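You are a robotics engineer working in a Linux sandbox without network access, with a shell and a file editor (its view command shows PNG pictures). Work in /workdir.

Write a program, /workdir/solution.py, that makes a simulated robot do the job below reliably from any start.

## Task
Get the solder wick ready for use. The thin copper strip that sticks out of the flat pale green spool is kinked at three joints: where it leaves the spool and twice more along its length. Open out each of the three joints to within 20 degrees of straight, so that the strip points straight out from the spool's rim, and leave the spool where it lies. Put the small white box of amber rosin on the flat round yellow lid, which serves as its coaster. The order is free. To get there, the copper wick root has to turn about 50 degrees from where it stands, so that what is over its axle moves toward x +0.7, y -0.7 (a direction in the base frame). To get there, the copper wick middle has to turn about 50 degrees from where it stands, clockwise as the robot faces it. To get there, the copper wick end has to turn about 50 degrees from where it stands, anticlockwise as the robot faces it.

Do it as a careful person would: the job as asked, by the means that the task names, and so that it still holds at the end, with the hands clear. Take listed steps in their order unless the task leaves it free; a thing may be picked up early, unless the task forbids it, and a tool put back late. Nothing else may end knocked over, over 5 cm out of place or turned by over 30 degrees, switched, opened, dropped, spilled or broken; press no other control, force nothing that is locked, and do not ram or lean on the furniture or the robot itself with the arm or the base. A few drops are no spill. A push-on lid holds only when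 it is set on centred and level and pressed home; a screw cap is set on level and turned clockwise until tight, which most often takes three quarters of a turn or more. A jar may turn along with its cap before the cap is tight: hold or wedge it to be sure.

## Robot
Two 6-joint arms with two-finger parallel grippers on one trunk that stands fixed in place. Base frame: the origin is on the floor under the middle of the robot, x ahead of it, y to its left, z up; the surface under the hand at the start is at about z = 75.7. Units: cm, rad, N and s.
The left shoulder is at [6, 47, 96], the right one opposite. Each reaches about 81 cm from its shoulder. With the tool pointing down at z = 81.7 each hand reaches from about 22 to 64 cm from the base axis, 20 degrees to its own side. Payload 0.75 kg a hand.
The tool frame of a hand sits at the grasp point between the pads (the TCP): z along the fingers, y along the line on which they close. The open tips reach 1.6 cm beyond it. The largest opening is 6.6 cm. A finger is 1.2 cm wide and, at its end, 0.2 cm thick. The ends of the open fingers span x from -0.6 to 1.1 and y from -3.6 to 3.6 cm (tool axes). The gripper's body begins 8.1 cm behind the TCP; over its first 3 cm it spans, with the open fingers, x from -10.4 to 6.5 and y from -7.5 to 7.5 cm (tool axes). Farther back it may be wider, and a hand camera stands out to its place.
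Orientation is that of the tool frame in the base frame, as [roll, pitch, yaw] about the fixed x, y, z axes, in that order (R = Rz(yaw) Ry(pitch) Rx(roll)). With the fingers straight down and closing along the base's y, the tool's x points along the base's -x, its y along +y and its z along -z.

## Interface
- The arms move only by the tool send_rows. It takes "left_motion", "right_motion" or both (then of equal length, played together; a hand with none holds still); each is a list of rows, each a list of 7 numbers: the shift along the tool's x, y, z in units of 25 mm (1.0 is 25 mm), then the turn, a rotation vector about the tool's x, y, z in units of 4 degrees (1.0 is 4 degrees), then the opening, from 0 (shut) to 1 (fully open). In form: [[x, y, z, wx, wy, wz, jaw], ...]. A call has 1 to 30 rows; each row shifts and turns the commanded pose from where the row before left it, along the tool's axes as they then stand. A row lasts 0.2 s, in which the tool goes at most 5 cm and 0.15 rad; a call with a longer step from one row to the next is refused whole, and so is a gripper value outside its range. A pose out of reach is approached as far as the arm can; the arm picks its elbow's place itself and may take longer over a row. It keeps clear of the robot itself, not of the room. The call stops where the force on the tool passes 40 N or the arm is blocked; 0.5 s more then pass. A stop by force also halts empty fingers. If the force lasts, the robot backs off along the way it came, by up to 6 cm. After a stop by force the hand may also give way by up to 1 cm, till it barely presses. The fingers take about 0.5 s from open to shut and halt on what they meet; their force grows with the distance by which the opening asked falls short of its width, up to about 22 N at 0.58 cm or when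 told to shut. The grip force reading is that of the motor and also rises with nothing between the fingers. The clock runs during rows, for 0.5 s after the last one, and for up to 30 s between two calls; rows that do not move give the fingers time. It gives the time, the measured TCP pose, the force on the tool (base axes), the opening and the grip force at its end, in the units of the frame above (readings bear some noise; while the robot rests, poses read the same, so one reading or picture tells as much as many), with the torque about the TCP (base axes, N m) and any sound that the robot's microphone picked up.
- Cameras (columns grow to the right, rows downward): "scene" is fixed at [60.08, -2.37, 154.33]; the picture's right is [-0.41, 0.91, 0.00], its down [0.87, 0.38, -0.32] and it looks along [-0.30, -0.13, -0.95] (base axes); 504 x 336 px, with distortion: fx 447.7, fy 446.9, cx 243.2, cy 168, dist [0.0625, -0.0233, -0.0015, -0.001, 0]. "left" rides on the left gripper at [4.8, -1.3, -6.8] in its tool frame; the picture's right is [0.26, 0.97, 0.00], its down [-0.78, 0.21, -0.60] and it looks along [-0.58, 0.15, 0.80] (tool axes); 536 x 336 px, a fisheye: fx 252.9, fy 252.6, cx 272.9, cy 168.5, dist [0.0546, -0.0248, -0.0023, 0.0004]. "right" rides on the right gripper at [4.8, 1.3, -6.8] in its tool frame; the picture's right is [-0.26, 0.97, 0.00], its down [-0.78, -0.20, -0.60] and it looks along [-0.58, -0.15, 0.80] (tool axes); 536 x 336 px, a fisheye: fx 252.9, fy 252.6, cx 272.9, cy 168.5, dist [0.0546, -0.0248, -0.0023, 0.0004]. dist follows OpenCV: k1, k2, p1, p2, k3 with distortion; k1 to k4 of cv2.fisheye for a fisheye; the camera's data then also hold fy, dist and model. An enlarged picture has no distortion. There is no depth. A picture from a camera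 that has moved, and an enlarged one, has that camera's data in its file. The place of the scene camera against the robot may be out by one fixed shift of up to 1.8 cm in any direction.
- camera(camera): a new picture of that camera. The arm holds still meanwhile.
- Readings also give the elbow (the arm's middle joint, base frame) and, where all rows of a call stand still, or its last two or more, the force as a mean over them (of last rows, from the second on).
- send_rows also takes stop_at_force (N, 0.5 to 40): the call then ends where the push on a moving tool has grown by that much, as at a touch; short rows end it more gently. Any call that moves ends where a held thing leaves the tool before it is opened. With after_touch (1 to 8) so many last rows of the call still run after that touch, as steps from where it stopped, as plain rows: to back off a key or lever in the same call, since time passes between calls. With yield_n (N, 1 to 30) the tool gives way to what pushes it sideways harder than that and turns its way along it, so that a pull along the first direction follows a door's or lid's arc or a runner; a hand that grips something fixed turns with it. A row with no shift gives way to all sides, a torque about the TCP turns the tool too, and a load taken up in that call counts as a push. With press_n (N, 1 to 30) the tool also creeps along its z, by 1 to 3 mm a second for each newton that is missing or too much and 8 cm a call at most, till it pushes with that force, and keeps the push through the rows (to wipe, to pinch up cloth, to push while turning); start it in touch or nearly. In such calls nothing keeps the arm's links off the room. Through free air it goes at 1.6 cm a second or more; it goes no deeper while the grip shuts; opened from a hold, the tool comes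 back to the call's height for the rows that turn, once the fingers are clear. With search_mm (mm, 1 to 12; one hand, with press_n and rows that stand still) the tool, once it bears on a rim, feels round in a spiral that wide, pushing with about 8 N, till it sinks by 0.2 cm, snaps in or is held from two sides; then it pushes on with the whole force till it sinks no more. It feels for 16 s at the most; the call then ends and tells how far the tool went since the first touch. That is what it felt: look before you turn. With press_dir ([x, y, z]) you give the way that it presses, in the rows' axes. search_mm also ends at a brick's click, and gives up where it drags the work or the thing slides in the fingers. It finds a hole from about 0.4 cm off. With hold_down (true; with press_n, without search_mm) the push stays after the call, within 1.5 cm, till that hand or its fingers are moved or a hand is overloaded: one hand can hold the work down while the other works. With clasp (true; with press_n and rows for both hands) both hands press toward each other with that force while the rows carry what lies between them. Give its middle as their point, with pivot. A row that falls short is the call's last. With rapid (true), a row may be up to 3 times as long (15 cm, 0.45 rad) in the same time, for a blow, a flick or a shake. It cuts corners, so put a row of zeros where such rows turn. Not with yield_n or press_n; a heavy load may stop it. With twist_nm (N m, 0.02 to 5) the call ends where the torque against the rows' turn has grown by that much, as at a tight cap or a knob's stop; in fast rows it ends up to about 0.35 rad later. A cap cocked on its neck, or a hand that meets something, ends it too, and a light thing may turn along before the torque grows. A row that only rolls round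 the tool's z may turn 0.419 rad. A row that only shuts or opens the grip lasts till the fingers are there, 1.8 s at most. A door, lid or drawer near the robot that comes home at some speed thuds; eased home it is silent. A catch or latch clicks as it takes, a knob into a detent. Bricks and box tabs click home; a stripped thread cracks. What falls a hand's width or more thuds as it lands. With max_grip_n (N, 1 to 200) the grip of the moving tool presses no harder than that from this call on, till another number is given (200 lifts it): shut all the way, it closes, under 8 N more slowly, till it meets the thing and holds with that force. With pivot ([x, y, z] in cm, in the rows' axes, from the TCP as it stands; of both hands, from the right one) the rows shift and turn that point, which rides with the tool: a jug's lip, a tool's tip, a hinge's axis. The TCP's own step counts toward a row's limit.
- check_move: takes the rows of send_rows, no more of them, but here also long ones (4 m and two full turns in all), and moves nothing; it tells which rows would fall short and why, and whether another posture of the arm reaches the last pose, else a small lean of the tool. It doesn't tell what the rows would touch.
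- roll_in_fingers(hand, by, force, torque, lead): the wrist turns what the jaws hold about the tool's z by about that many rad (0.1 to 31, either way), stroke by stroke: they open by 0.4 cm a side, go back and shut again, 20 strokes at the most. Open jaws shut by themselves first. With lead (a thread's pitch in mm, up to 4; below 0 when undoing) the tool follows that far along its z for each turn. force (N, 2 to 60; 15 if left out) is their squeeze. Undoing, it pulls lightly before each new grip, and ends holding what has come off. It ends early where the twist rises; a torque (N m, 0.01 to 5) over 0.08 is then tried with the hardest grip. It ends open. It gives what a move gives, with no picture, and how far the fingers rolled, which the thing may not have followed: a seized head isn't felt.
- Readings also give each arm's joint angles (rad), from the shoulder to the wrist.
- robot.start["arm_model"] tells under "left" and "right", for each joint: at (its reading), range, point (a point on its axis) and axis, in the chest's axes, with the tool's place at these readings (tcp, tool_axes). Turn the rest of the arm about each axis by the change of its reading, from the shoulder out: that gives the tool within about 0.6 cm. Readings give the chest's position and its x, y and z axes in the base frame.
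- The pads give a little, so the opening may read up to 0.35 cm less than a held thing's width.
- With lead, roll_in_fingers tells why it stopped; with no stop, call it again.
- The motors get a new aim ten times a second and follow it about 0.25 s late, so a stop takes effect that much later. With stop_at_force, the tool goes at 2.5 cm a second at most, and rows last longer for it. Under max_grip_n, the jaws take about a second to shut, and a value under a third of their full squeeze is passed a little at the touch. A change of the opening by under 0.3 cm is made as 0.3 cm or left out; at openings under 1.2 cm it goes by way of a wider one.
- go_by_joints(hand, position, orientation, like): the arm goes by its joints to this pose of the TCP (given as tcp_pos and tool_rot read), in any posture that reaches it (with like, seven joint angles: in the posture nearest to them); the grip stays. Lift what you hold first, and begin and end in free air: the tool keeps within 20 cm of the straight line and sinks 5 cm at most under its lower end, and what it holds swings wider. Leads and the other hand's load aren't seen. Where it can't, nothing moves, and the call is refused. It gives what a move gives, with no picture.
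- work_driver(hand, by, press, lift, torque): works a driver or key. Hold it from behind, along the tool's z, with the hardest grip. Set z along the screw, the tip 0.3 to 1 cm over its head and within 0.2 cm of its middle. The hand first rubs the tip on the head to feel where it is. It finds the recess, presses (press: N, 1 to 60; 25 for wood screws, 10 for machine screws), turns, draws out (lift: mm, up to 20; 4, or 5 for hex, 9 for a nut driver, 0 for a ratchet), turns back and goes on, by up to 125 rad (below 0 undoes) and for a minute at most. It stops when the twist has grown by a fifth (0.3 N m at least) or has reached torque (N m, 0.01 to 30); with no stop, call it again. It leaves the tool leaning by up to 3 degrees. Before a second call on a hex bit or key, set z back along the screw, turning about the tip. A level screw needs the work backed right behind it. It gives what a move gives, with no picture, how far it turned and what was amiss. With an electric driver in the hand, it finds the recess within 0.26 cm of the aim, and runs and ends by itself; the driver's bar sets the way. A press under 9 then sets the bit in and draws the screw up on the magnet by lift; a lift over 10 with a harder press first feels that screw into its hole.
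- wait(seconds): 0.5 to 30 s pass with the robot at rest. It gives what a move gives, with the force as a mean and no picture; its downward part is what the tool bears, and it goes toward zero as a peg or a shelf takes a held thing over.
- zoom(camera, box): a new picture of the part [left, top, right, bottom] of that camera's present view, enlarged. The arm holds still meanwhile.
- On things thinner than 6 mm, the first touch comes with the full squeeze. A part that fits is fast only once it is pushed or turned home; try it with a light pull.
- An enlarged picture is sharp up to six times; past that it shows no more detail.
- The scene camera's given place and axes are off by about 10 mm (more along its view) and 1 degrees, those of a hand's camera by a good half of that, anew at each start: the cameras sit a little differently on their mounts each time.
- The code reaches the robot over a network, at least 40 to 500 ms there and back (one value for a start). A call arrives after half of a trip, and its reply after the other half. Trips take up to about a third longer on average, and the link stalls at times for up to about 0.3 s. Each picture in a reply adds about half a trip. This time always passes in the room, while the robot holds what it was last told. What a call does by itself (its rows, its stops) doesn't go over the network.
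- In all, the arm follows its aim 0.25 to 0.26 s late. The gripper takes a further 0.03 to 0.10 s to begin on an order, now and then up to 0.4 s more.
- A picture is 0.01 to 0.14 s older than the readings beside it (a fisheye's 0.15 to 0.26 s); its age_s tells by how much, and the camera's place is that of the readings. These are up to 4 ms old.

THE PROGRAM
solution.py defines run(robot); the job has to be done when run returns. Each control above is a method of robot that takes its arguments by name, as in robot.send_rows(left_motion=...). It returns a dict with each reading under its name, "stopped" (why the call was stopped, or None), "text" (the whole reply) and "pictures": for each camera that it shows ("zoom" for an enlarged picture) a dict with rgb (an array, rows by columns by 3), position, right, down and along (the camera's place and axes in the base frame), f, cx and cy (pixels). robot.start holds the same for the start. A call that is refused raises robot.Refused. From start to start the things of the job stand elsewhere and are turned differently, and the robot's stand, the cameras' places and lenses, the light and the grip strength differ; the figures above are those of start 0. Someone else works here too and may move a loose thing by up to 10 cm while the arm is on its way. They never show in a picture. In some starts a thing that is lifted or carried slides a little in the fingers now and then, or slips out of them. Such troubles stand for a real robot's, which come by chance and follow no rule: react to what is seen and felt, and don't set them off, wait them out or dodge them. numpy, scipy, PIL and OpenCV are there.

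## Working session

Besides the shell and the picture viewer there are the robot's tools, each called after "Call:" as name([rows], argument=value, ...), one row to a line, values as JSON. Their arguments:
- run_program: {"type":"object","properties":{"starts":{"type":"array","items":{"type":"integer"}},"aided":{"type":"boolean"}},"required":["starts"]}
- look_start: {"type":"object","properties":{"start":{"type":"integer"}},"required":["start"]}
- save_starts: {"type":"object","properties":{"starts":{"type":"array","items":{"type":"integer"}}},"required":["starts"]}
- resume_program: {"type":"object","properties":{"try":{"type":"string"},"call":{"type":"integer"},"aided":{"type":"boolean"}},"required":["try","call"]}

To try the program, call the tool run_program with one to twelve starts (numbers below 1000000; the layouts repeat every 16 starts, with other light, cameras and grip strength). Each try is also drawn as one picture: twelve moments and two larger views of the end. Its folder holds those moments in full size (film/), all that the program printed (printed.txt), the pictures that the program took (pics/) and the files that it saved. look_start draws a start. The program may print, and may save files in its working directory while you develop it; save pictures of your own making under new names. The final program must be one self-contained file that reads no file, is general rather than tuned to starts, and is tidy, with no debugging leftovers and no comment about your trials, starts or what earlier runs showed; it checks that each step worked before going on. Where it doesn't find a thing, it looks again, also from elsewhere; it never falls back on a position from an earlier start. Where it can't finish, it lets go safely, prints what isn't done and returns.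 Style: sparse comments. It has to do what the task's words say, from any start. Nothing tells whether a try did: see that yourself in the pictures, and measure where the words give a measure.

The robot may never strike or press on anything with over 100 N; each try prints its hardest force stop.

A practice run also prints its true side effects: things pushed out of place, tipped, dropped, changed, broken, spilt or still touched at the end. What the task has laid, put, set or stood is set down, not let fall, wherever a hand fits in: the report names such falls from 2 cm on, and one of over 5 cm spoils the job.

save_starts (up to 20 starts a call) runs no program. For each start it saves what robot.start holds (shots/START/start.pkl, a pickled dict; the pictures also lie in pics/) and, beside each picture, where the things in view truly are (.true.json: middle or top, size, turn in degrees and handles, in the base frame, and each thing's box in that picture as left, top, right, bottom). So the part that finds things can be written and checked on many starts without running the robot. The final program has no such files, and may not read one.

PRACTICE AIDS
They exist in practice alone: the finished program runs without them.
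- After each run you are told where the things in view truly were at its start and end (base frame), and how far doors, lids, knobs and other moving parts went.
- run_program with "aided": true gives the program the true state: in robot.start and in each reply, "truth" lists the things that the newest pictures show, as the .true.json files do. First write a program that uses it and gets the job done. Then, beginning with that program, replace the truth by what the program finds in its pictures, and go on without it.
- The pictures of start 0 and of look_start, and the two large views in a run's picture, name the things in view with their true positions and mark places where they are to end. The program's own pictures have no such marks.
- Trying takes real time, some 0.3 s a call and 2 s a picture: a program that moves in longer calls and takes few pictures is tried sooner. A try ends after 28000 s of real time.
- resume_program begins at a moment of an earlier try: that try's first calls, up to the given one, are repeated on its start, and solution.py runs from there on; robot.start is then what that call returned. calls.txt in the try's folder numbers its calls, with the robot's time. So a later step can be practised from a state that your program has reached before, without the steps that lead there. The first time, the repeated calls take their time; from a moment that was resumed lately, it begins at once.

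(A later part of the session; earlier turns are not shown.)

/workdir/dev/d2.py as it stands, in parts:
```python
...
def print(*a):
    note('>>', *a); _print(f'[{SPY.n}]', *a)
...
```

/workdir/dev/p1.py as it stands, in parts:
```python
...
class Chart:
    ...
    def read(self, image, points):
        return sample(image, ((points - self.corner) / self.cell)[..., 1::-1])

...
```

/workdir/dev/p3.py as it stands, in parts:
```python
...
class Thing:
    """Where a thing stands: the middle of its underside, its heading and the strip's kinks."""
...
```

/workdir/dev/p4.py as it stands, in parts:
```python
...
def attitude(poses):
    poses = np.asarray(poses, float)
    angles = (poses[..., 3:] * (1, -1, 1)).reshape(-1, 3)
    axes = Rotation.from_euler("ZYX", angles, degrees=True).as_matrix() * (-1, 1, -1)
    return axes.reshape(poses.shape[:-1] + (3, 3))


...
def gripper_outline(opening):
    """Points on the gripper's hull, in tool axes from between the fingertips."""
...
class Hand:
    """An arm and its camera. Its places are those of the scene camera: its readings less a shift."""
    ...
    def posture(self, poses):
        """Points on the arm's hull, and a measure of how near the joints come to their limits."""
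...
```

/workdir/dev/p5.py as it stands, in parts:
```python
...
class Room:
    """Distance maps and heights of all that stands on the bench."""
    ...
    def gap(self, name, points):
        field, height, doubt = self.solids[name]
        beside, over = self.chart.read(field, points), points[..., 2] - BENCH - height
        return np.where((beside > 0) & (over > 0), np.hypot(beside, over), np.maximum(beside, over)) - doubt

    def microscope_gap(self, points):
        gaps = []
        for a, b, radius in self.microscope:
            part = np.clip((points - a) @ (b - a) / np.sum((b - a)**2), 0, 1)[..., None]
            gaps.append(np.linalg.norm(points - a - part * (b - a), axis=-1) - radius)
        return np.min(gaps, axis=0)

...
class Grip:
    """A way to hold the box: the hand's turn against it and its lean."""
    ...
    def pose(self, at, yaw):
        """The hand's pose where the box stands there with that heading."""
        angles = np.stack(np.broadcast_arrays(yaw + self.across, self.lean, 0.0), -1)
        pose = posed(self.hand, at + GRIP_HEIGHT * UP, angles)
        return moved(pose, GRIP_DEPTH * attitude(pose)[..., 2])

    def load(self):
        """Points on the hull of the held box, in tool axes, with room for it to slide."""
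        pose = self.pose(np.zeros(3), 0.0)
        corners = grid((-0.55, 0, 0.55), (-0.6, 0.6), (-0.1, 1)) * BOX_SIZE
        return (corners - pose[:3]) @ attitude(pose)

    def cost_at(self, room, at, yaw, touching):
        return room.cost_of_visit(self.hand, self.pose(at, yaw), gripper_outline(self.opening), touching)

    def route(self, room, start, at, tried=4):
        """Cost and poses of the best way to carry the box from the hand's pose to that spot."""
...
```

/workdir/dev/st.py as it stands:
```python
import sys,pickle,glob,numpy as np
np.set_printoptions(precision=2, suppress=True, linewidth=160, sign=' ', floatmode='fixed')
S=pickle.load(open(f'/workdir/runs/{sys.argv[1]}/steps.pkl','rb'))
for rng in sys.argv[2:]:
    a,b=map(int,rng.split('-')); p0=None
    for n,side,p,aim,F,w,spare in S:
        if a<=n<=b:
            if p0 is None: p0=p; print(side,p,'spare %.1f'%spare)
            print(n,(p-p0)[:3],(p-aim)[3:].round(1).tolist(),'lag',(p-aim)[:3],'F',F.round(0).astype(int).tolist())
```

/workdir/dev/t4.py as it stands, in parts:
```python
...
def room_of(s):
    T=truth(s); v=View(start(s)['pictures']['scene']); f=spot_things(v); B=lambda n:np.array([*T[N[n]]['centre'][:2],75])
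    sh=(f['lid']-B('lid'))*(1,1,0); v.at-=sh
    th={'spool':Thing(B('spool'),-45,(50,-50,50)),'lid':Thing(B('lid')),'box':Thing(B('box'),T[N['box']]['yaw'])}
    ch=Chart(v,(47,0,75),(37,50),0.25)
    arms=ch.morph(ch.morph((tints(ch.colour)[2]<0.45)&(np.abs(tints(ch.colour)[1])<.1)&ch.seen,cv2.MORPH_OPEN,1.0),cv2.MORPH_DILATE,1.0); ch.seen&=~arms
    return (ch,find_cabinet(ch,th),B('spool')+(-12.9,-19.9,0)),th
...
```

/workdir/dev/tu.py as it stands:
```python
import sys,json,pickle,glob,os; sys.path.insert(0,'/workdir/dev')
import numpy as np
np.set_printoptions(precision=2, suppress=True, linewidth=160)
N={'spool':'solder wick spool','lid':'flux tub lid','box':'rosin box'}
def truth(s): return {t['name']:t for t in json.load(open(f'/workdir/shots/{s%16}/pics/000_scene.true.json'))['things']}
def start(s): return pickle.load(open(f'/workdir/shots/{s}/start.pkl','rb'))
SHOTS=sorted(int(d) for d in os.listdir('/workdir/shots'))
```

View /workdir/runs/017_start101/film.png

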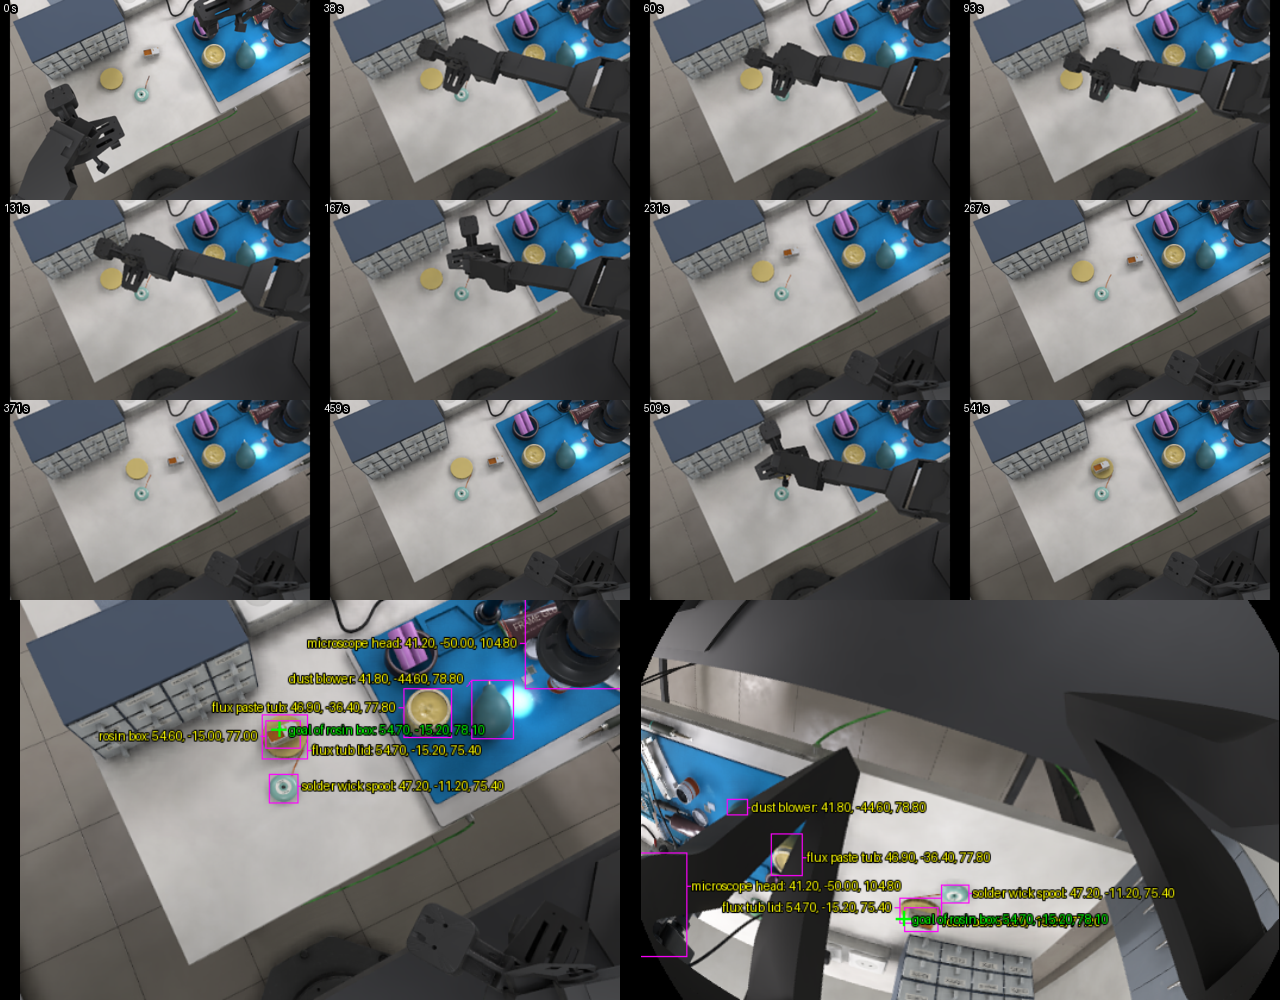

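```bash
cd /workdir/dev; python3 st.py 017_start101 122-155 206-240; python3 - <<'E'
import pickle,cv2,numpy as np
L=pickle.load(open('/workdir/runs/017_start101/log.pkl','rb'))
ims=[cv2.resize(np.asarray(L[k]['pic']['rgb'])[...,::-1],(400,400)) for k in (15,27,34,41)]
cv2.imwrite('/tmp/m.png',np.hstack(ims))
E
```

```text
right [ 58.12 -19.06  76.24 -13.10  35.87  -0.32] spare 10.1
122 [ 0.00  0.00  0.00] [0.0, -0.1, -0.3] lag [-0.09 -0.04  0.35] F [-12, -10, 6]
123 [ 0.11  0.16  0.21] [0.0, -0.2, -0.2] lag [-0.13  0.04  0.05] F [-12, -9, 4]
124 [ 0.07  0.02  0.18] [0.2, -0.5, -0.6] lag [-0.20 -0.02 -0.47] F [-6, -4, 0]
125 [-0.01 -0.08  0.16] [0.6, -0.8, -1.1] lag [-0.35 -0.17 -1.00] F [-7, -5, -1]
126 [ 0.01 -0.08  0.39] [0.6, -1.0, -1.4] lag [-0.49 -0.33 -1.27] F [-5, -5, -4]
127 [-0.08 -0.18  0.93] [1.1, -1.6, -2.3] lag [-0.58 -0.51 -2.23] F [0, 0, -9]
128 [ 0.05 -0.01  2.23] [1.0, -1.6, -2.3] lag [-0.53 -0.52 -2.33] F [-1, -1, -8]
129 [ 0.07  2.59  3.55] [0.7, -0.5, -1.5] lag [-0.25 -0.43 -1.03] F [-7, -5, -3]
130 [-0.14  5.08  3.54] [-0.1, -0.1, -0.7] lag [ 0.07 -0.35  0.21] F [-12, -12, 4]
131 [-0.73  7.41  2.31] [-0.1, -0.1, -0.7] lag [ 0.07 -0.44  0.20] F [-13, -12, 5]
132 [-0.90 10.14  2.41] [0.1, 0.2, -0.5] lag [ 0.11 -0.28  0.29] F [-15, -16, 3]
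133 [-1.05 12.57  2.22] [0.2, 0.3, -0.5] lag [ 0.20 -0.25  0.18] F [-14, -16, 4]
134 [-1.27 15.02  2.23] [0.1, 0.2, -0.6] lag [ 0.28 -0.33  0.08] F [-16, -18, 4]
135 [-1.27 15.06  2.23] [0.1, 0.2, -0.6] lag [ 0.28 -0.29  0.08] F [-16, -17, 4]
137 [-1.49 12.91  1.08] [1.2, -0.4, -1.4] lag [-0.13  0.08 -1.10] F [15, 18, -3]
138 [-1.10  9.90  1.06] [1.5, -1.4, -2.0] lag [-0.32 -0.04 -2.34] F [16, 16, -8]
139 [-0.77  7.42  2.45] [1.8, -1.4, -2.4] lag [-0.38 -0.13 -2.21] F [16, 16, -8]
140 [-0.52  4.89  2.55] [1.5, -1.3, -2.5] lag [-0.35 -0.16 -2.07] F [16, 16, -8]
141 [-0.39  2.43  2.47] [1.4, -1.2, -2.4] lag [-0.42 -0.14 -1.96] F [16, 15, -7]
142 [-0.10 -0.11  2.37] [1.4, -1.2, -2.2] lag [-0.43 -0.16 -1.92] F [16, 16, -8]
143 [-0.11 -0.13  2.39] [1.4, -1.2, -2.2] lag [-0.45 -0.20 -1.90] F [14, 14, -7]
144 [-0.03 -0.17  2.45] [1.2, -1.1, -2.0] lag [-0.37 -0.25 -1.60] F [10, 9, -5]
145 [ 0.05 -0.12  2.52] [1.0, -0.8, -1.7] lag [-0.21 -0.25 -1.27] F [11, 9, -4]
146 [ 0.05 -0.17  2.42] [0.6, -0.6, -1.4] lag [-0.06 -0.30 -1.12] F [13, 10, -4]
147 [-0.12 -0.14  2.20] [0.6, -0.6, -1.3] lag [-0.07 -0.31 -1.09] F [11, 9, -4]
148 [-0.11 -0.10  2.19] [0.4, -0.4, -1.1] lag [-0.08 -0.29 -0.85] F [9, 8, -2]
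149 [-0.09 -0.04  2.22] [0.3, -0.3, -0.9] lag [-0.06 -0.22 -0.57] F [2, 2, 0]
150 [-0.05 -0.01  2.19] [0.3, -0.1, -0.7] lag [-0.00 -0.10 -0.35] F [7, 7, 0]
151 [-0.09 -0.02  2.08] [0.3, -0.0, -0.6] lag [ 0.02 -0.01 -0.21] F [7, 5, 1]
152 [-0.12 -0.07  1.94] [0.3, -0.0, -0.5] lag [ 0.00  0.04 -0.10] F [4, 4, 1]
153 [-0.14 -0.07  1.91] [0.4, -0.1, -0.5] lag [-0.03  0.08  0.12] F [2, 2, 3]
154 [-0.05 -0.11  2.31] [1.0, -0.7, -1.4] lag [-0.39 -0.20 -1.19] F [-7, -5, -4]
155 [ 0.02 -0.07  2.42] [1.0, -0.8, -1.4] lag [-0.33 -0.16 -1.08] F [-5, -4, -3]
right [ 52.29 -24.54  76.26 -10.00  33.52  -0.21] spare 18.1
206 [ 0.00  0.00  0.00] [0.2, 0.5, -0.2] lag [ 0.11  0.11  0.50] F [0, 1, 4]
207 [-0.16  0.01 -0.09] [0.5, 0.0, -0.4] lag [-0.22  0.04 -0.09] F [-8, -6, 1]
208 [ 0.10  0.07  0.12] [0.6, -0.4, -0.5] lag [-0.30  0.03 -0.38] F [-7, -5, 0]
209 [ 0.14 -0.02  0.19] [0.7, -0.7, -0.8] lag [-0.33 -0.08 -0.81] F [-5, -4, -3]
210 [ 0.08 -0.10  0.24] [0.9, -1.1, -1.2] lag [-0.42 -0.26 -1.26] F [-3, -3, -6]
211 [ 0.12 -0.09  0.37] [0.8, -1.4, -1.6] lag [-0.47 -0.43 -1.63] F [0, -2, -9]
212 [ 0.09 -0.00  1.79] [0.8, -1.3, -1.6] lag [-0.37 -0.43 -1.70] F [2, -1, -11]
213 [ 0.08  0.10  2.61] [0.8, -1.2, -1.5] lag [-0.30 -0.33 -1.61] F [5, 2, -10]
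214 [ 1.17  2.91  4.59] [-0.3, 0.3, 0.2] lag [ 0.05 -0.10  0.39] F [-11, -9, 3]
215 [ 1.49  5.29  2.39] [-0.0, 0.1, -0.1] lag [-0.02 -0.08  0.23] F [-11, -10, 4]
216 [ 2.44  7.69  2.57] [-0.1, 0.2, -0.3] lag [ 0.11 -0.25  0.28] F [-11, -11, 2]
217 [  3.27  10.48   2.47] [-0.0, 0.0, -0.1] lag [ 0.12 -0.16  0.20] F [-13, -13, 4]
218 [  4.13  13.03   2.61] [-0.2, 0.1, 0.0] lag [ 0.17 -0.24  0.27] F [-14, -14, 3]
219 [  4.74  15.74   2.39] [-0.1, 0.1, -0.5] lag [ 0.01 -0.31  0.14] F [-17, -17, 3]
220 [  4.76  15.77   2.39] [-0.1, 0.1, -0.4] lag [ 0.03 -0.28  0.14] F [-15, -17, 4]
222 [  3.78  13.46   1.21] [0.7, -0.5, -1.3] lag [-0.14  0.05 -1.08] F [15, 16, -2]
223 [  2.82  10.09   1.48] [1.5, -1.4, -2.3] lag [-0.44 -0.35 -2.07] F [16, 14, -8]
224 [ 2.46  7.98  2.69] [1.2, -1.3, -2.2] lag [-0.30 -0.22 -1.90] F [15, 14, -7]
225 [ 1.48  5.38  2.79] [0.9, -1.3, -1.8] lag [-0.36 -0.12 -1.75] F [13, 12, -7]
226 [ 0.65  2.57  2.79] [0.9, -1.4, -1.8] lag [-0.34 -0.13 -1.53] F [13, 11, -8]
227 [-0.25 -0.04  2.69] [0.8, -1.1, -1.8] lag [-0.31 -0.06 -1.37] F [12, 10, -8]
228 [-0.20 -0.08  2.74] [0.8, -1.1, -1.8] lag [-0.23 -0.02 -1.32] F [12, 10, -7]
229 [-0.21 -0.21  2.66] [0.8, -1.0, -1.7] lag [-0.23 -0.15 -1.15] F [11, 10, -5]
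230 [-0.16 -0.21  2.70] [0.5, -0.8, -1.5] lag [-0.18 -0.28 -0.86] F [7, 6, -4]
231 [-0.10 -0.15  2.74] [0.3, -0.6, -1.3] lag [-0.07 -0.35 -0.56] F [1, 1, -2]
232 [-0.05  0.01  2.83] [-0.1, -0.3, -0.9] lag [ 0.09 -0.26 -0.23] F [5, 5, 0]
233 [-0.06  0.08  2.75] [-0.1, -0.1, -0.6] lag [ 0.24 -0.11 -0.06] F [5, 4, 1]
234 [-0.28 -0.07  2.49] [-0.1, -0.1, -0.6] lag [ 0.17 -0.10 -0.07] F [5, 5, 2]
235 [-0.24 -0.05  2.50] [-0.1, 0.1, -0.5] lag [ 0.15 -0.07  0.20] F [0, 1, 3]
236 [-0.18  0.03  2.51] [-0.0, 0.2, -0.3] lag [ 0.18  0.04  0.46] F [-4, -2, 5]
237 [-0.05  0.03  2.39] [-0.1, 0.4, -0.1] lag [ 0.35  0.15  0.58] F [0, 1, 6]
238 [-0.17 -0.08  2.20] [-0.4, 0.5, 0.0] lag [ 0.39  0.15  0.64] F [2, 2, 6]
239 [-0.20 -0.12  1.95] [-0.4, 0.5, 0.1] lag [ 0.42  0.12  0.64] F [2, 2, 6]
240 [-0.23 -0.15  1.69] [-0.4, 0.4, 0.0] lag [ 0.42  0.06  0.63] F [0, 0, 6]
```

View /tmp/m.png

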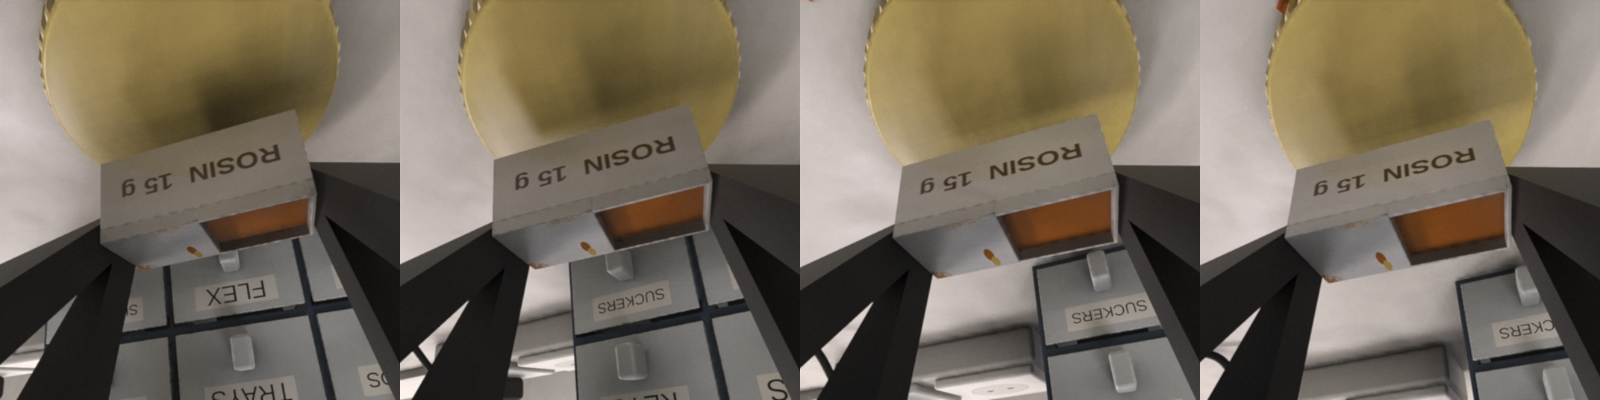

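```bash
cd /workdir/dev; grep -v "sight.*spool" ../runs/017_start111/trace.txt | sed -n 11,30p | cut -c1-150; python3 st.py 017_start111 112-135; sed -n 12,200p ../runs/017_start106/trace.txt | grep -v "sight.*spool.*scene" | cut -c1-120
```

```text
 81 touch_down [-0.09  0.03 -0.13] lag 0.15 F [-19.3, 21.2, 2.3] w 0.00
 98 sight 10 lid scene [49.62 16.17 75.  ] 0
 99 sight 11 box scene [52.54  8.88 75.  ] -156
 99 choose 3.95 left 2.00 180 42 [49.62 16.17 75.9 ]
101 sight 12 box hand [ 0.43 -0.46  0.1 ] -1
101 align left [ 0.43 -0.46  0.1 ] [ 0.63 -1.75  0.31]
106 sight 13 box hand NONE
106 >> Looking again: the left camera lost the box
117 sight 15 lid scene [49.63 16.17 75.  ] 0
118 sight 16 box scene [54.03 -1.05 75.  ] -154
123 align right [ 1.72 -3.2   0.13] [ 1.72 -3.2   0.13]
124 choose 17.24 right 2.00 172 39 [38.97  1.95 75.  ]
126 sight 18 box hand [-0.58  0.59 -0.27] -7
126 align right [-0.58  0.59 -0.27] [ 1.14 -2.61 -0.14]
127 STOP stopped in row 2 (right hand): the arm was blocked (forearm on something outside); the commanded pose is now the measured one
127 >> Looking again: the right hand fell short: stopped in row 2 (right hand): the arm was blocked (forearm on something outside); the commanded pose
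131 sight 20 lid scene [49.62 16.16 75.  ] 0
132 sight 21 box scene [54.04 -1.04 75.  ] -154
132 choose 18.20 right 2.00 172 39 [38.97  1.96 75.  ]
134 sight 22 box hand [-0.06 -0.06 -0.11] -8
left [ 51.22   6.19  82.20  21.81  42.17   1.70] spare 3.9
112 [ 0.00  0.00  0.00] [-1.0, 0.2, 1.7] lag [ 0.09  0.31 -1.78] F [17, -24, -8]
113 [-2.15 -0.11  1.86] [-1.1, 0.2, 1.8] lag [ 0.26  0.18 -1.75] F [16, -23, -5]
114 [-38.89  12.61  14.42] [0.4, 0.8, 0.9] lag [ 0.33 -0.20 -0.38] F [4, -12, 1]
119 [-21.54 -13.50   8.09] [0.0, -0.2, -0.0] lag [-0.32 -0.31  0.30] F [-8, -12, 0]
121 [-21.36 -13.20   7.21] [0.1, -0.7, 0.1] lag [-0.14 -0.01 -0.58] F [8, 13, -2]
124 [-39.00 -24.89  14.74] [0.3, 0.6, -0.3] lag [ 0.22  0.30 -0.06] F [4, 14, 1]
125 [ -1.96 -12.69   2.61] [-0.3, 0.0, 0.8] lag [-0.35  0.14  0.69] F [-14, -14, 6]
128 [-38.86 -25.01  14.62] [-0.0, 0.8, -0.7] lag [ 0.36  0.19 -0.18] F [3, 14, 1]
133 [ -2.45 -12.32   2.05] [0.2, 0.0, 0.1] lag [-0.29 -0.07  0.40] F [-11, -12, 4]
135 [ -1.39 -11.22   2.64] [-0.2, 1.3, 1.2] lag [-0.30  0.52  2.01] F [-20, -24, 10]
 46 sight 6 spool hand [ 0.19 -0.18 -0.02] 1 0.95 [ 22. -56.  35.] 
 52 glide [0.03 0.07 0.  ]
 65 touch_down [0.21 0.15 0.15] lag 0.22 F [-18.8, -20.7, 2.7] w 0.00
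 73 sight 7 spool hand [0.01 0.38 0.01] 0 0.93 [-10.  10.  35.] 
 79 glide [0.17 0.06 0.19]
 89 touch_down [ 0.06  0.01 -0.12] lag 0.30 F [-21.2, -20.4, 3.4] w 0.00
 99 sight 8 spool hand [0.34 0.37 0.01] -1 0.85 [-10.  10.  -0.] 
103 sight 9 spool hand [ 0.47  0.24 -0.03] -1 0.96 [-10.   9.   0.] 
107 sight 11 lid scene [59.88  3.37 75.  ] 0
108 sight 12 box scene [ 50.78 -20.1   75.  ] 145
108 choose 5.65 right 2.00 180 30 [45.57  1.9  75.  ]
110 sight 13 box hand [0.44 1.05 0.73] 6
110 align right [0.44 1.05 0.73] [-0.29  1.61  0.95]
115 sight 14 box hand NONE
115 >> Looking again: the right camera lost the box
127 sight 16 lid scene [59.89  3.37 75.  ] 0
128 sight 17 box scene [ 47.81 -13.01  75.  ] 147
128 choose 5.44 right 2.00 180 21 [44.81  0.99 75.  ]
130 sight 18 box hand [ 0.14 -0.51 -0.37] 5
130 align right [ 0.14 -0.51 -0.37] [-0.14  1.1   0.57]
135 sight 19 box hand [-0.22 -0.21 -0.12] 0
138 sight 20 box hand [-0.09  0.03 -0.04] 0
143 glide [0.14 0.05 0.1 ]
144 grasp 1.98 [0.35 0.08 0.12]
174 touch_down [ 0.12  0.27 -0.12] lag 0.12 F [-16.5, -25.2, 3.0] w 1.98
192 sight 22 lid scene [59.89  3.37 75.  ] 0
193 sight 23 box scene NONE
198 sight 24 spool hand NONE
201 sight 25 box hand [ 0.11  1.08 -0.11] -172
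202 choose 1.36 left 2.00 180 36 [59.89  3.37 75.9 ]
204 sight 26 box hand [-0.13  0.39 -0.33] 0
204 align left [-0.13  0.39 -0.33] [-0.13  0.39 -0.33]
209 sight 27 box hand [0.13 0.66 0.01] -1
213 sight 28 box hand [-0.22 -0.03  0.13] 0
217 glide [ 0.01 -0.04 -0.07]
218 grasp 1.98 [ 0.12 -0.12 -0.13]
234 sight 29 lid hand [-1.06 -0.95  1.17] 0
246 touch_down [ 0.47 -0.42  3.18] lag -0.24 F [-17.3, 16.8, 0.5] w 1.98
257 sight 31 lid scene [58.58  2.91 75.  ] 0
258 sight 32 box scene [60.4  3.  75.9] 160
258 choose 1.88 left 2.00 180 39 [58.58  2.91 75.9 ]
260 sight 33 box hand [-1.21 -1.03  0.67] -1
260 align left [-1.21 -1.03  0.67] [-1.34 -0.64  0.34]
264 sight 34 box hand [0.07 0.07 0.2 ] 0
267 sight 35 box hand [-0.09  0.05  0.14] 0
272 glide [ 0.06 -0.03  0.01]
273 grasp 1.98 [ 0.12 -0.04 -0.06]
287 sight 36 lid hand [-0.68  0.02  0.44] 0
302 touch_down [ 0.21 -0.33  1.12] lag -1.39 F [-8.7, 8.8, -3.8] w 1.98
317 sight 38 lid scene [57.9   2.99 75.  ] 0
318 sight 39 box scene [58.17  2.76 75.9 ] 159
318 >> The strip is straight and the box stands on the lid.
318 max force 186 [20.1 30.1 -4. ] spare 3.19
```

View /workdir/runs/017_start111/film.png

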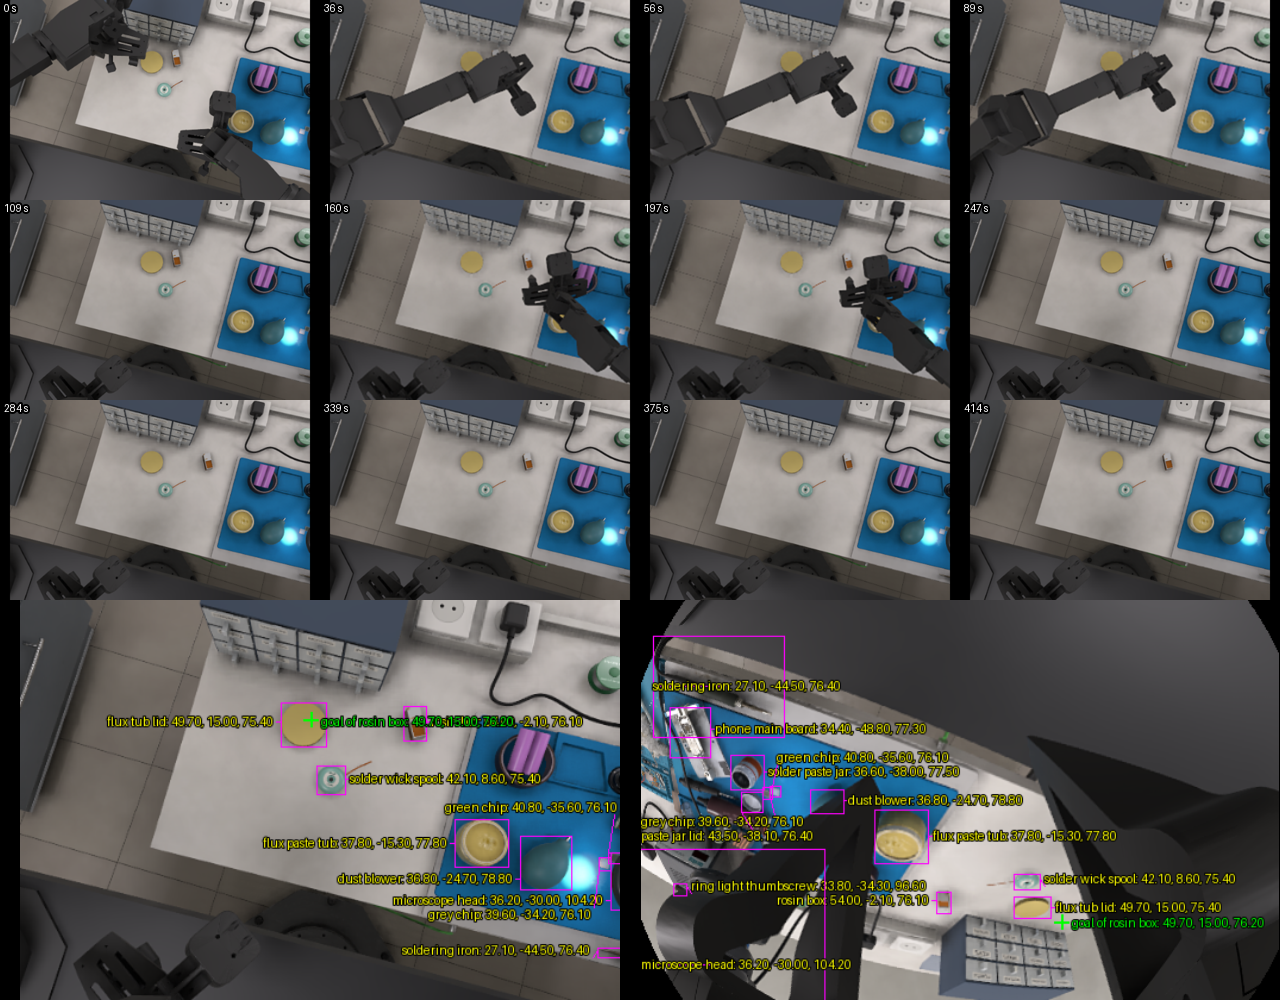

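```bash
cd /workdir/dev; cat t4.py; python3 - <<'E'
from tu import *
for p in ('p1','p2','p3','p4','p5'): exec(open(f'/workdir/dev/{p}.py').read())
class R: start=start(15)
h=Hand(R,'left'); print(h.shoulder,h.upper_arm,h.forearm,h.length)
m=R.start['arm_model']['left']; print(m.keys()); print(m)
for s in range(16):
    t=truth(s); print(s,[ (t[N[k]]['middle'][:2]) for k in N], t[N['box']].get('turn'), t.get('microscope head',{}).get('middle'), start(s)['chest position'])
E
```

```text
from t7 import *
def room_of(s):
    T=truth(s); v=View(start(s)['pictures']['scene']); f=spot_things(v); B=lambda n:np.array([*T[N[n]]['centre'][:2],75])
    sh=(f['lid']-B('lid'))*(1,1,0); v.at-=sh
    th={'spool':Thing(B('spool'),-45,(50,-50,50)),'lid':Thing(B('lid')),'box':Thing(B('box'),T[N['box']]['yaw'])}
    ch=Chart(v,(47,0,75),(37,50),0.25)
    arms=ch.morph(ch.morph((tints(ch.colour)[2]<0.45)&(np.abs(tints(ch.colour)[1])<.1)&ch.seen,cv2.MORPH_OPEN,1.0),cv2.MORPH_DILATE,1.0); ch.seen&=~arms
    return (ch,find_cabinet(ch,th),B('spool')+(-12.9,-19.9,0)),th
if __name__=='__main__':
  for s in eval(sys.argv[1]):
    class R: start=start(s)
    hands=[Hand(R,h) for h in ('left','right')]
    fx,th=room_of(s); room=Room(*fx,th); t=time.time()
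    c,h,a=plan_press(room,hands); print(s,'press %.1f'%c,h.side,a+[-45,0,0],end=' | ')
    th['spool'].kinks=np.array([-8,6,2]); room=Room(*fx,th)
    for k in range(2):
        c,h,g,tg=plan_box(room,hands); b=th['box']
        if g is None: print('HOPELESS'); break
        p=g.pose(b.at,b.yaw); rc,way=g.route(room,p,tg)
        print('box %.1f'%c,g.hand.side,'w',g.width,'lean',g.lean,'yaw %.0f->%.0f'%(p[3],way[2,3]),'skew',wrap(g.across,90),'gap %.1f'%room.microscope_gap(g.hand.posture(p)[0]).min(),'up %.1f'%(way[0,2]-p[2]),'%.1fs'%(time.time()-t))
        if tg[2]>75.5: break
        th['box']=Thing(tg,way[2,3]-g.across); room=Room(*fx,th); print('    ',end='')
[ 6.   47.   96.01] 30.584326051100096 30.000916652662465 21.58169162008062
dict_keys(['at', 'range', 'point', 'axis', 'slides', 'tcp', 'tool_axes'])
{'at': [0.51103, 0.19042, 0.00017, 1.66731, 0.00157, 1.29695, 0.50929], 'range': [[-3.05433, 3.05433], [-1.81514, 1.22173], [0.0, 0.0], [0.03491, 3.10669], [-3.05433, 3.05433], [-1.8326, 2.19911], [-3.05433, 3.05433]], 'point': [[6.0, 47.0, -4.8], [6.0, 47.0, 0.0], [6.0, 47.0, 0.0], [16.05, 41.36, 28.33], [32.79, 31.98, 22.67], [41.15, 27.29, 19.84], [41.02, 27.35, 9.36]], 'axis': [[0.0, 0.0, -1.0], [0.4891, 0.8723, 0.0], [0.0, 0.0, 0.0], [0.4891, 0.8723, 0.0], [-0.8366, 0.469, 0.2831], [0.4887, 0.8725, -0.0015], [0.0123, -0.0051, 0.9999]], 'slides': [False, False, False, False, False, False, False], 'tcp': [40.91, 27.39, -0.14], 'tool_axes': [[-0.9999, 0.0004, 0.0115], [0.0005, 1.0, 0.0051], [-0.0115, 0.0051, -0.9999]]}Traceback (most recent call last):
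  File "<stdin>", line 7, in <module>
KeyError: 'middle'
```

```bash
cd /workdir/dev; cat > t13.py <<'E'
from t4 import *
s=15
class R: start=start(s)
hands=[Hand(R,h) for h in ('left','right')]
fx,th=room_of(s); th['spool'].kinks=np.array([-8,6,2]); th['box']=Thing((54,-2.1,75),26); room=Room(*fx,th)
ch,cab,_=fx; print(ch.points[cab].min(0),ch.points[cab].max(0))
b=th['box']
for h in hands:
  rows=[]
  for c in itertools.product((0,90,180,270),(0,-8,8,-16,16),range(-12,46,3)):
    g=Grip(h,*c); rows.append((g.cost+g.cost_at(room,b.at,b.yaw,['box']),c,g))
  for tot,c,g in sorted(rows,key=lambda r:r[0])[:4]:
    p=g.pose(b.at,b.yaw); arm,strain=h.posture(p); o=gripper_outline(g.opening); pts=p[:3]+o@attitude(p).T
    print(h.side,c,'tot %.1f own %.1f strain %.1f'%(tot,g.cost,strain),'cab %.1f mic %.1f'%(room.gap('cabinet',pts).min(),room.microscope_gap(arm).min()),'low %.1f'%(pts[o[:,2]<-3,2].min()-75),'route %.1f'%g.route(room,p,th['lid'].at+(0,0,.9))[0])
E
python3 t13.py; python3 - <<'E'
import pickle,numpy as np,sys
sys.path.insert(0,'/workdir/dev')
from tu import *
for s in range(16):
    t=truth(s); print(s,[ np.round(t[N[k]]['centre'][:2],1).tolist() for k in N], t[N['box']].get('yaw'), start(s)['chest position'])
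E
```

```text
[ 56.25 -50.    75.  ] [84. 50. 75.]
left (270, 16, 39) tot 23.2 own 6.5 strain 0.0 cab -2.0 mic 31.3 low 3.0 route 6.7
left (270, 16, 42) tot 23.8 own 7.6 strain 1.7 cab -1.8 mic 31.9 low 2.8 route 7.4
left (270, 16, 36) tot 24.8 own 5.8 strain 0.0 cab -2.3 mic 30.8 low 3.1 route 6.2
left (270, 16, 33) tot 27.2 own 5.5 strain 0.1 cab -2.6 mic 30.3 low 3.3 route 6.6
right (0, -16, 42) tot 12.2 own 4.4 strain 0.0 cab 1.4 mic 0.6 low 2.8 route 169.1
right (0, -16, 45) tot 12.8 own 5.8 strain 0.0 cab 1.5 mic 0.9 low 2.4 route 163.9
right (0, -16, 39) tot 13.1 own 3.3 strain 0.0 cab 0.9 mic 0.3 low 3.0 route 175.7
right (0, -16, 36) tot 14.7 own 2.6 strain 0.0 cab 0.6 mic -0.0 low 3.1 route 183.7
0 [[42.0, -11.0], [54.0, -0.6], [59.2, -17.9]] 27.0 [0.01, 0.0, 96.01]
1 [[47.0, -6.0], [55.5, 0.0], [55.8, -6.5]] 11.0 [0.0, -0.0, 96.02]
2 [[47.0, 4.0], [59.0, 14.4], [60.0, 5.8]] -143.0 [0.01, -0.02, 95.99]
3 [[47.0, -1.0], [54.1, 5.0], [40.9, -5.8]] -147.0 [-0.02, -0.02, 95.99]
4 [[37.0, -11.0], [53.3, -5.0], [47.1, -16.3]] -48.0 [0.01, -0.0, 95.98]
5 [[47.0, -11.0], [56.0, -5.0], [57.7, -20.1]] 74.0 [0.01, -0.0, 96.01]
6 [[42.0, -6.0], [54.0, 4.2], [49.6, -9.1]] -59.0 [0.01, 0.0, 96.0]
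7 [[42.0, -6.0], [50.9, 0.0], [53.2, -21.9]] 33.0 [-0.01, 0.01, 96.0]
8 [[42.0, -11.0], [54.0, -1.1], [56.8, -9.5]] 110.0 [-0.02, -0.01, 96.0]
9 [[42.0, 4.0], [51.0, 10.0], [49.7, 2.0]] -106.0 [0.0, -0.02, 95.98]
10 [[47.0, -6.0], [59.0, 3.4], [49.8, -20.0]] 146.0 [0.02, 0.01, 96.01]
11 [[42.0, -6.0], [54.0, 3.5], [53.5, -9.7]] -71.0 [0.01, 0.0, 96.0]
12 [[42.0, -11.0], [51.1, -5.0], [42.5, -17.6]] -67.0 [-0.0, -0.01, 96.0]
13 [[47.0, -1.0], [56.0, 5.0], [57.0, -14.3]] -171.0 [-0.01, 0.0, 95.98]
14 [[42.0, 4.0], [57.8, 10.0], [48.2, 4.0]] 21.0 [0.0, -0.0, 96.02]
15 [[42.0, 9.0], [49.7, 15.0], [52.6, 7.8]] -156.0 [-0.01, 0.0, 96.01]
```

```bash
cd /workdir/dev; cat > t14.py <<'E'
from t4 import *
import pickle
for run,s in (('017_start111',15),('017_start109',13),('016_start103',7),('017_start107',11),('017_start106',10)):
    class R: start=start(s)
    h=Hand(R,'right'); fx,th=room_of(s); room=Room(*fx,th)
    S=[x for x in pickle.load(open(f'/workdir/runs/{run}/steps.pkl','rb')) if x[1]=='right']
    P=np.array([x[2] for x in S]); arm=h.posture(P)[0]; G=room.microscope_gap(arm); g=G.min(-1)
    print(run)
    for k in np.argsort(g)[:3]: print('  ',S[k][0],P[k],'gap %.2f'%g[k],G[k].argmin(),arm[k,G[k].argmin()],S[k][4])
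E
python3 t14.py; python3 - <<'E'
import pickle,glob,numpy as np
np.set_printoptions(precision=1,suppress=True)
for d in sorted(glob.glob('/workdir/runs/0*/log.pkl')):
    L=pickle.load(open(d,'rb'))
    try: b=[(l['n'],l['result']['at'][:2],l['result']['yaw']) for l in L if l['name']=='box' and l['pivot'] is None and l['result'] and l['result']['at'][2]<75.5]
    except Exception: continue
    for p,q in zip(b,b[1:]):
        if np.linalg.norm(p[1]-q[1])>2: print(d.split('/')[-2],p[1],'->',q[1],q[1]-p[1],round(q[2]-p[2]))
E
```

```text
017_start111
   125 [49.26 -6.49 84.82 17.68 39.02  0.78] gap 0.46 12 [ 27.34 -25.54 112.23] [-13.7 -14.1   6.2]
   151 [48.67 -6.21 84.18 18.43 38.62  0.09] gap 0.97 12 [ 27.13 -25.15 111.92] [-11.  -12.1   3.8]
   226 [48.79 -6.17 84.23 18.2  38.9   0.21] gap 0.98 12 [ 27.16 -25.13 111.89] [-10.6 -12.4   4.3]
017_start109
   137 [ 58.42 -13.85  78.82  -4.1   43.49  -1.81] gap 0.51 0 [ 28.17 -36.   116.02] [ 7.   5.2 -9.7]
   138 [ 58.49 -13.81  79.28  -4.39  43.6   -1.52] gap 0.52 0 [ 28.06 -36.11 116.2 ] [13.6 11.9 -9.3]
   136 [ 58.3  -13.96  77.1   -3.82  43.2   -2.1 ] gap 0.68 0 [ 28.63 -35.59 115.26] [  0.9   0.4 -10.1]
016_start103
   129 [ 50.01 -18.14  83.52 -46.79  32.83   0.61] gap 3.32 0 [ 25.73 -36.58 118.74] [-12.8 -12.3   3.9]
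   130 [ 51.09 -18.78  81.95 -47.3   32.89   0.49] gap 3.39 0 [ 26.61 -36.4  117.85] [-14.6 -14.7   3.3]
   132 [ 52.13 -19.36  80.59 -47.59  32.89   0.84] gap 3.41 0 [ 27.35 -36.38 117.13] [-14.2 -13.1   3.5]
017_start107
   122 [ 50.61 -10.49  82.05  18.88  35.81   0.02] gap 2.38 3 [ 25.11 -37.9  119.33] [-12.9 -12.6   2.6]
   129 [52.3  -9.74 81.17 18.94 34.66 -0.78] gap 2.48 0 [ 25.1  -38.23 119.94] [-7.2 -6.5 -4.2]
   128 [52.18 -9.82 80.89 18.77 34.78 -0.61] gap 2.49 0 [ 25.11 -38.22 119.93] [-8.6 -7.5 -2.8]
017_start106
   118 [ 49.26 -17.7   81.57 -27.88  29.85  -1.07] gap 4.77 3 [ 25.87 -36.71 118.2 ] [-4.8 -5.7 -3.3]
   120 [ 49.38 -17.56  82.16 -27.82  29.68  -1.58] gap 4.77 3 [ 25.87 -36.71 118.19] [-5.4 -5.7 -5.6]
   119 [ 49.19 -17.74  81.68 -27.82  29.68  -1.58] gap 4.77 3 [ 25.88 -36.69 118.18] [-5.4 -5.9 -6.3]
016_start100 [ 47.8 -16.2] -> [ 54.4 -17.3] [ 6.6 -1.1] -14
016_start101 [ 58.1 -20.4] -> [ 50.2 -22.1] [-7.9 -1.7] -15
016_start102 [49.6 -9.1] -> [ 52.2 -17.6] [ 2.5 -8.5] 2
017_start101 [ 57.8 -20.8] -> [ 52.1 -26.1] [-5.8 -5.3] 1
017_start106 [ 50.8 -20.1] -> [ 47.8 -13. ] [-3.   7.1] 2
017_start107 [53.1 -8.8] -> [ 49.9 -16.7] [-3.2 -7.9] -2
017_start110 [49.3  3.4] -> [52.9 -2.3] [ 3.6 -5.8] -8
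017_start111 [52.5  8.9] -> [54. -1.] [ 1.5 -9.9] 2
```

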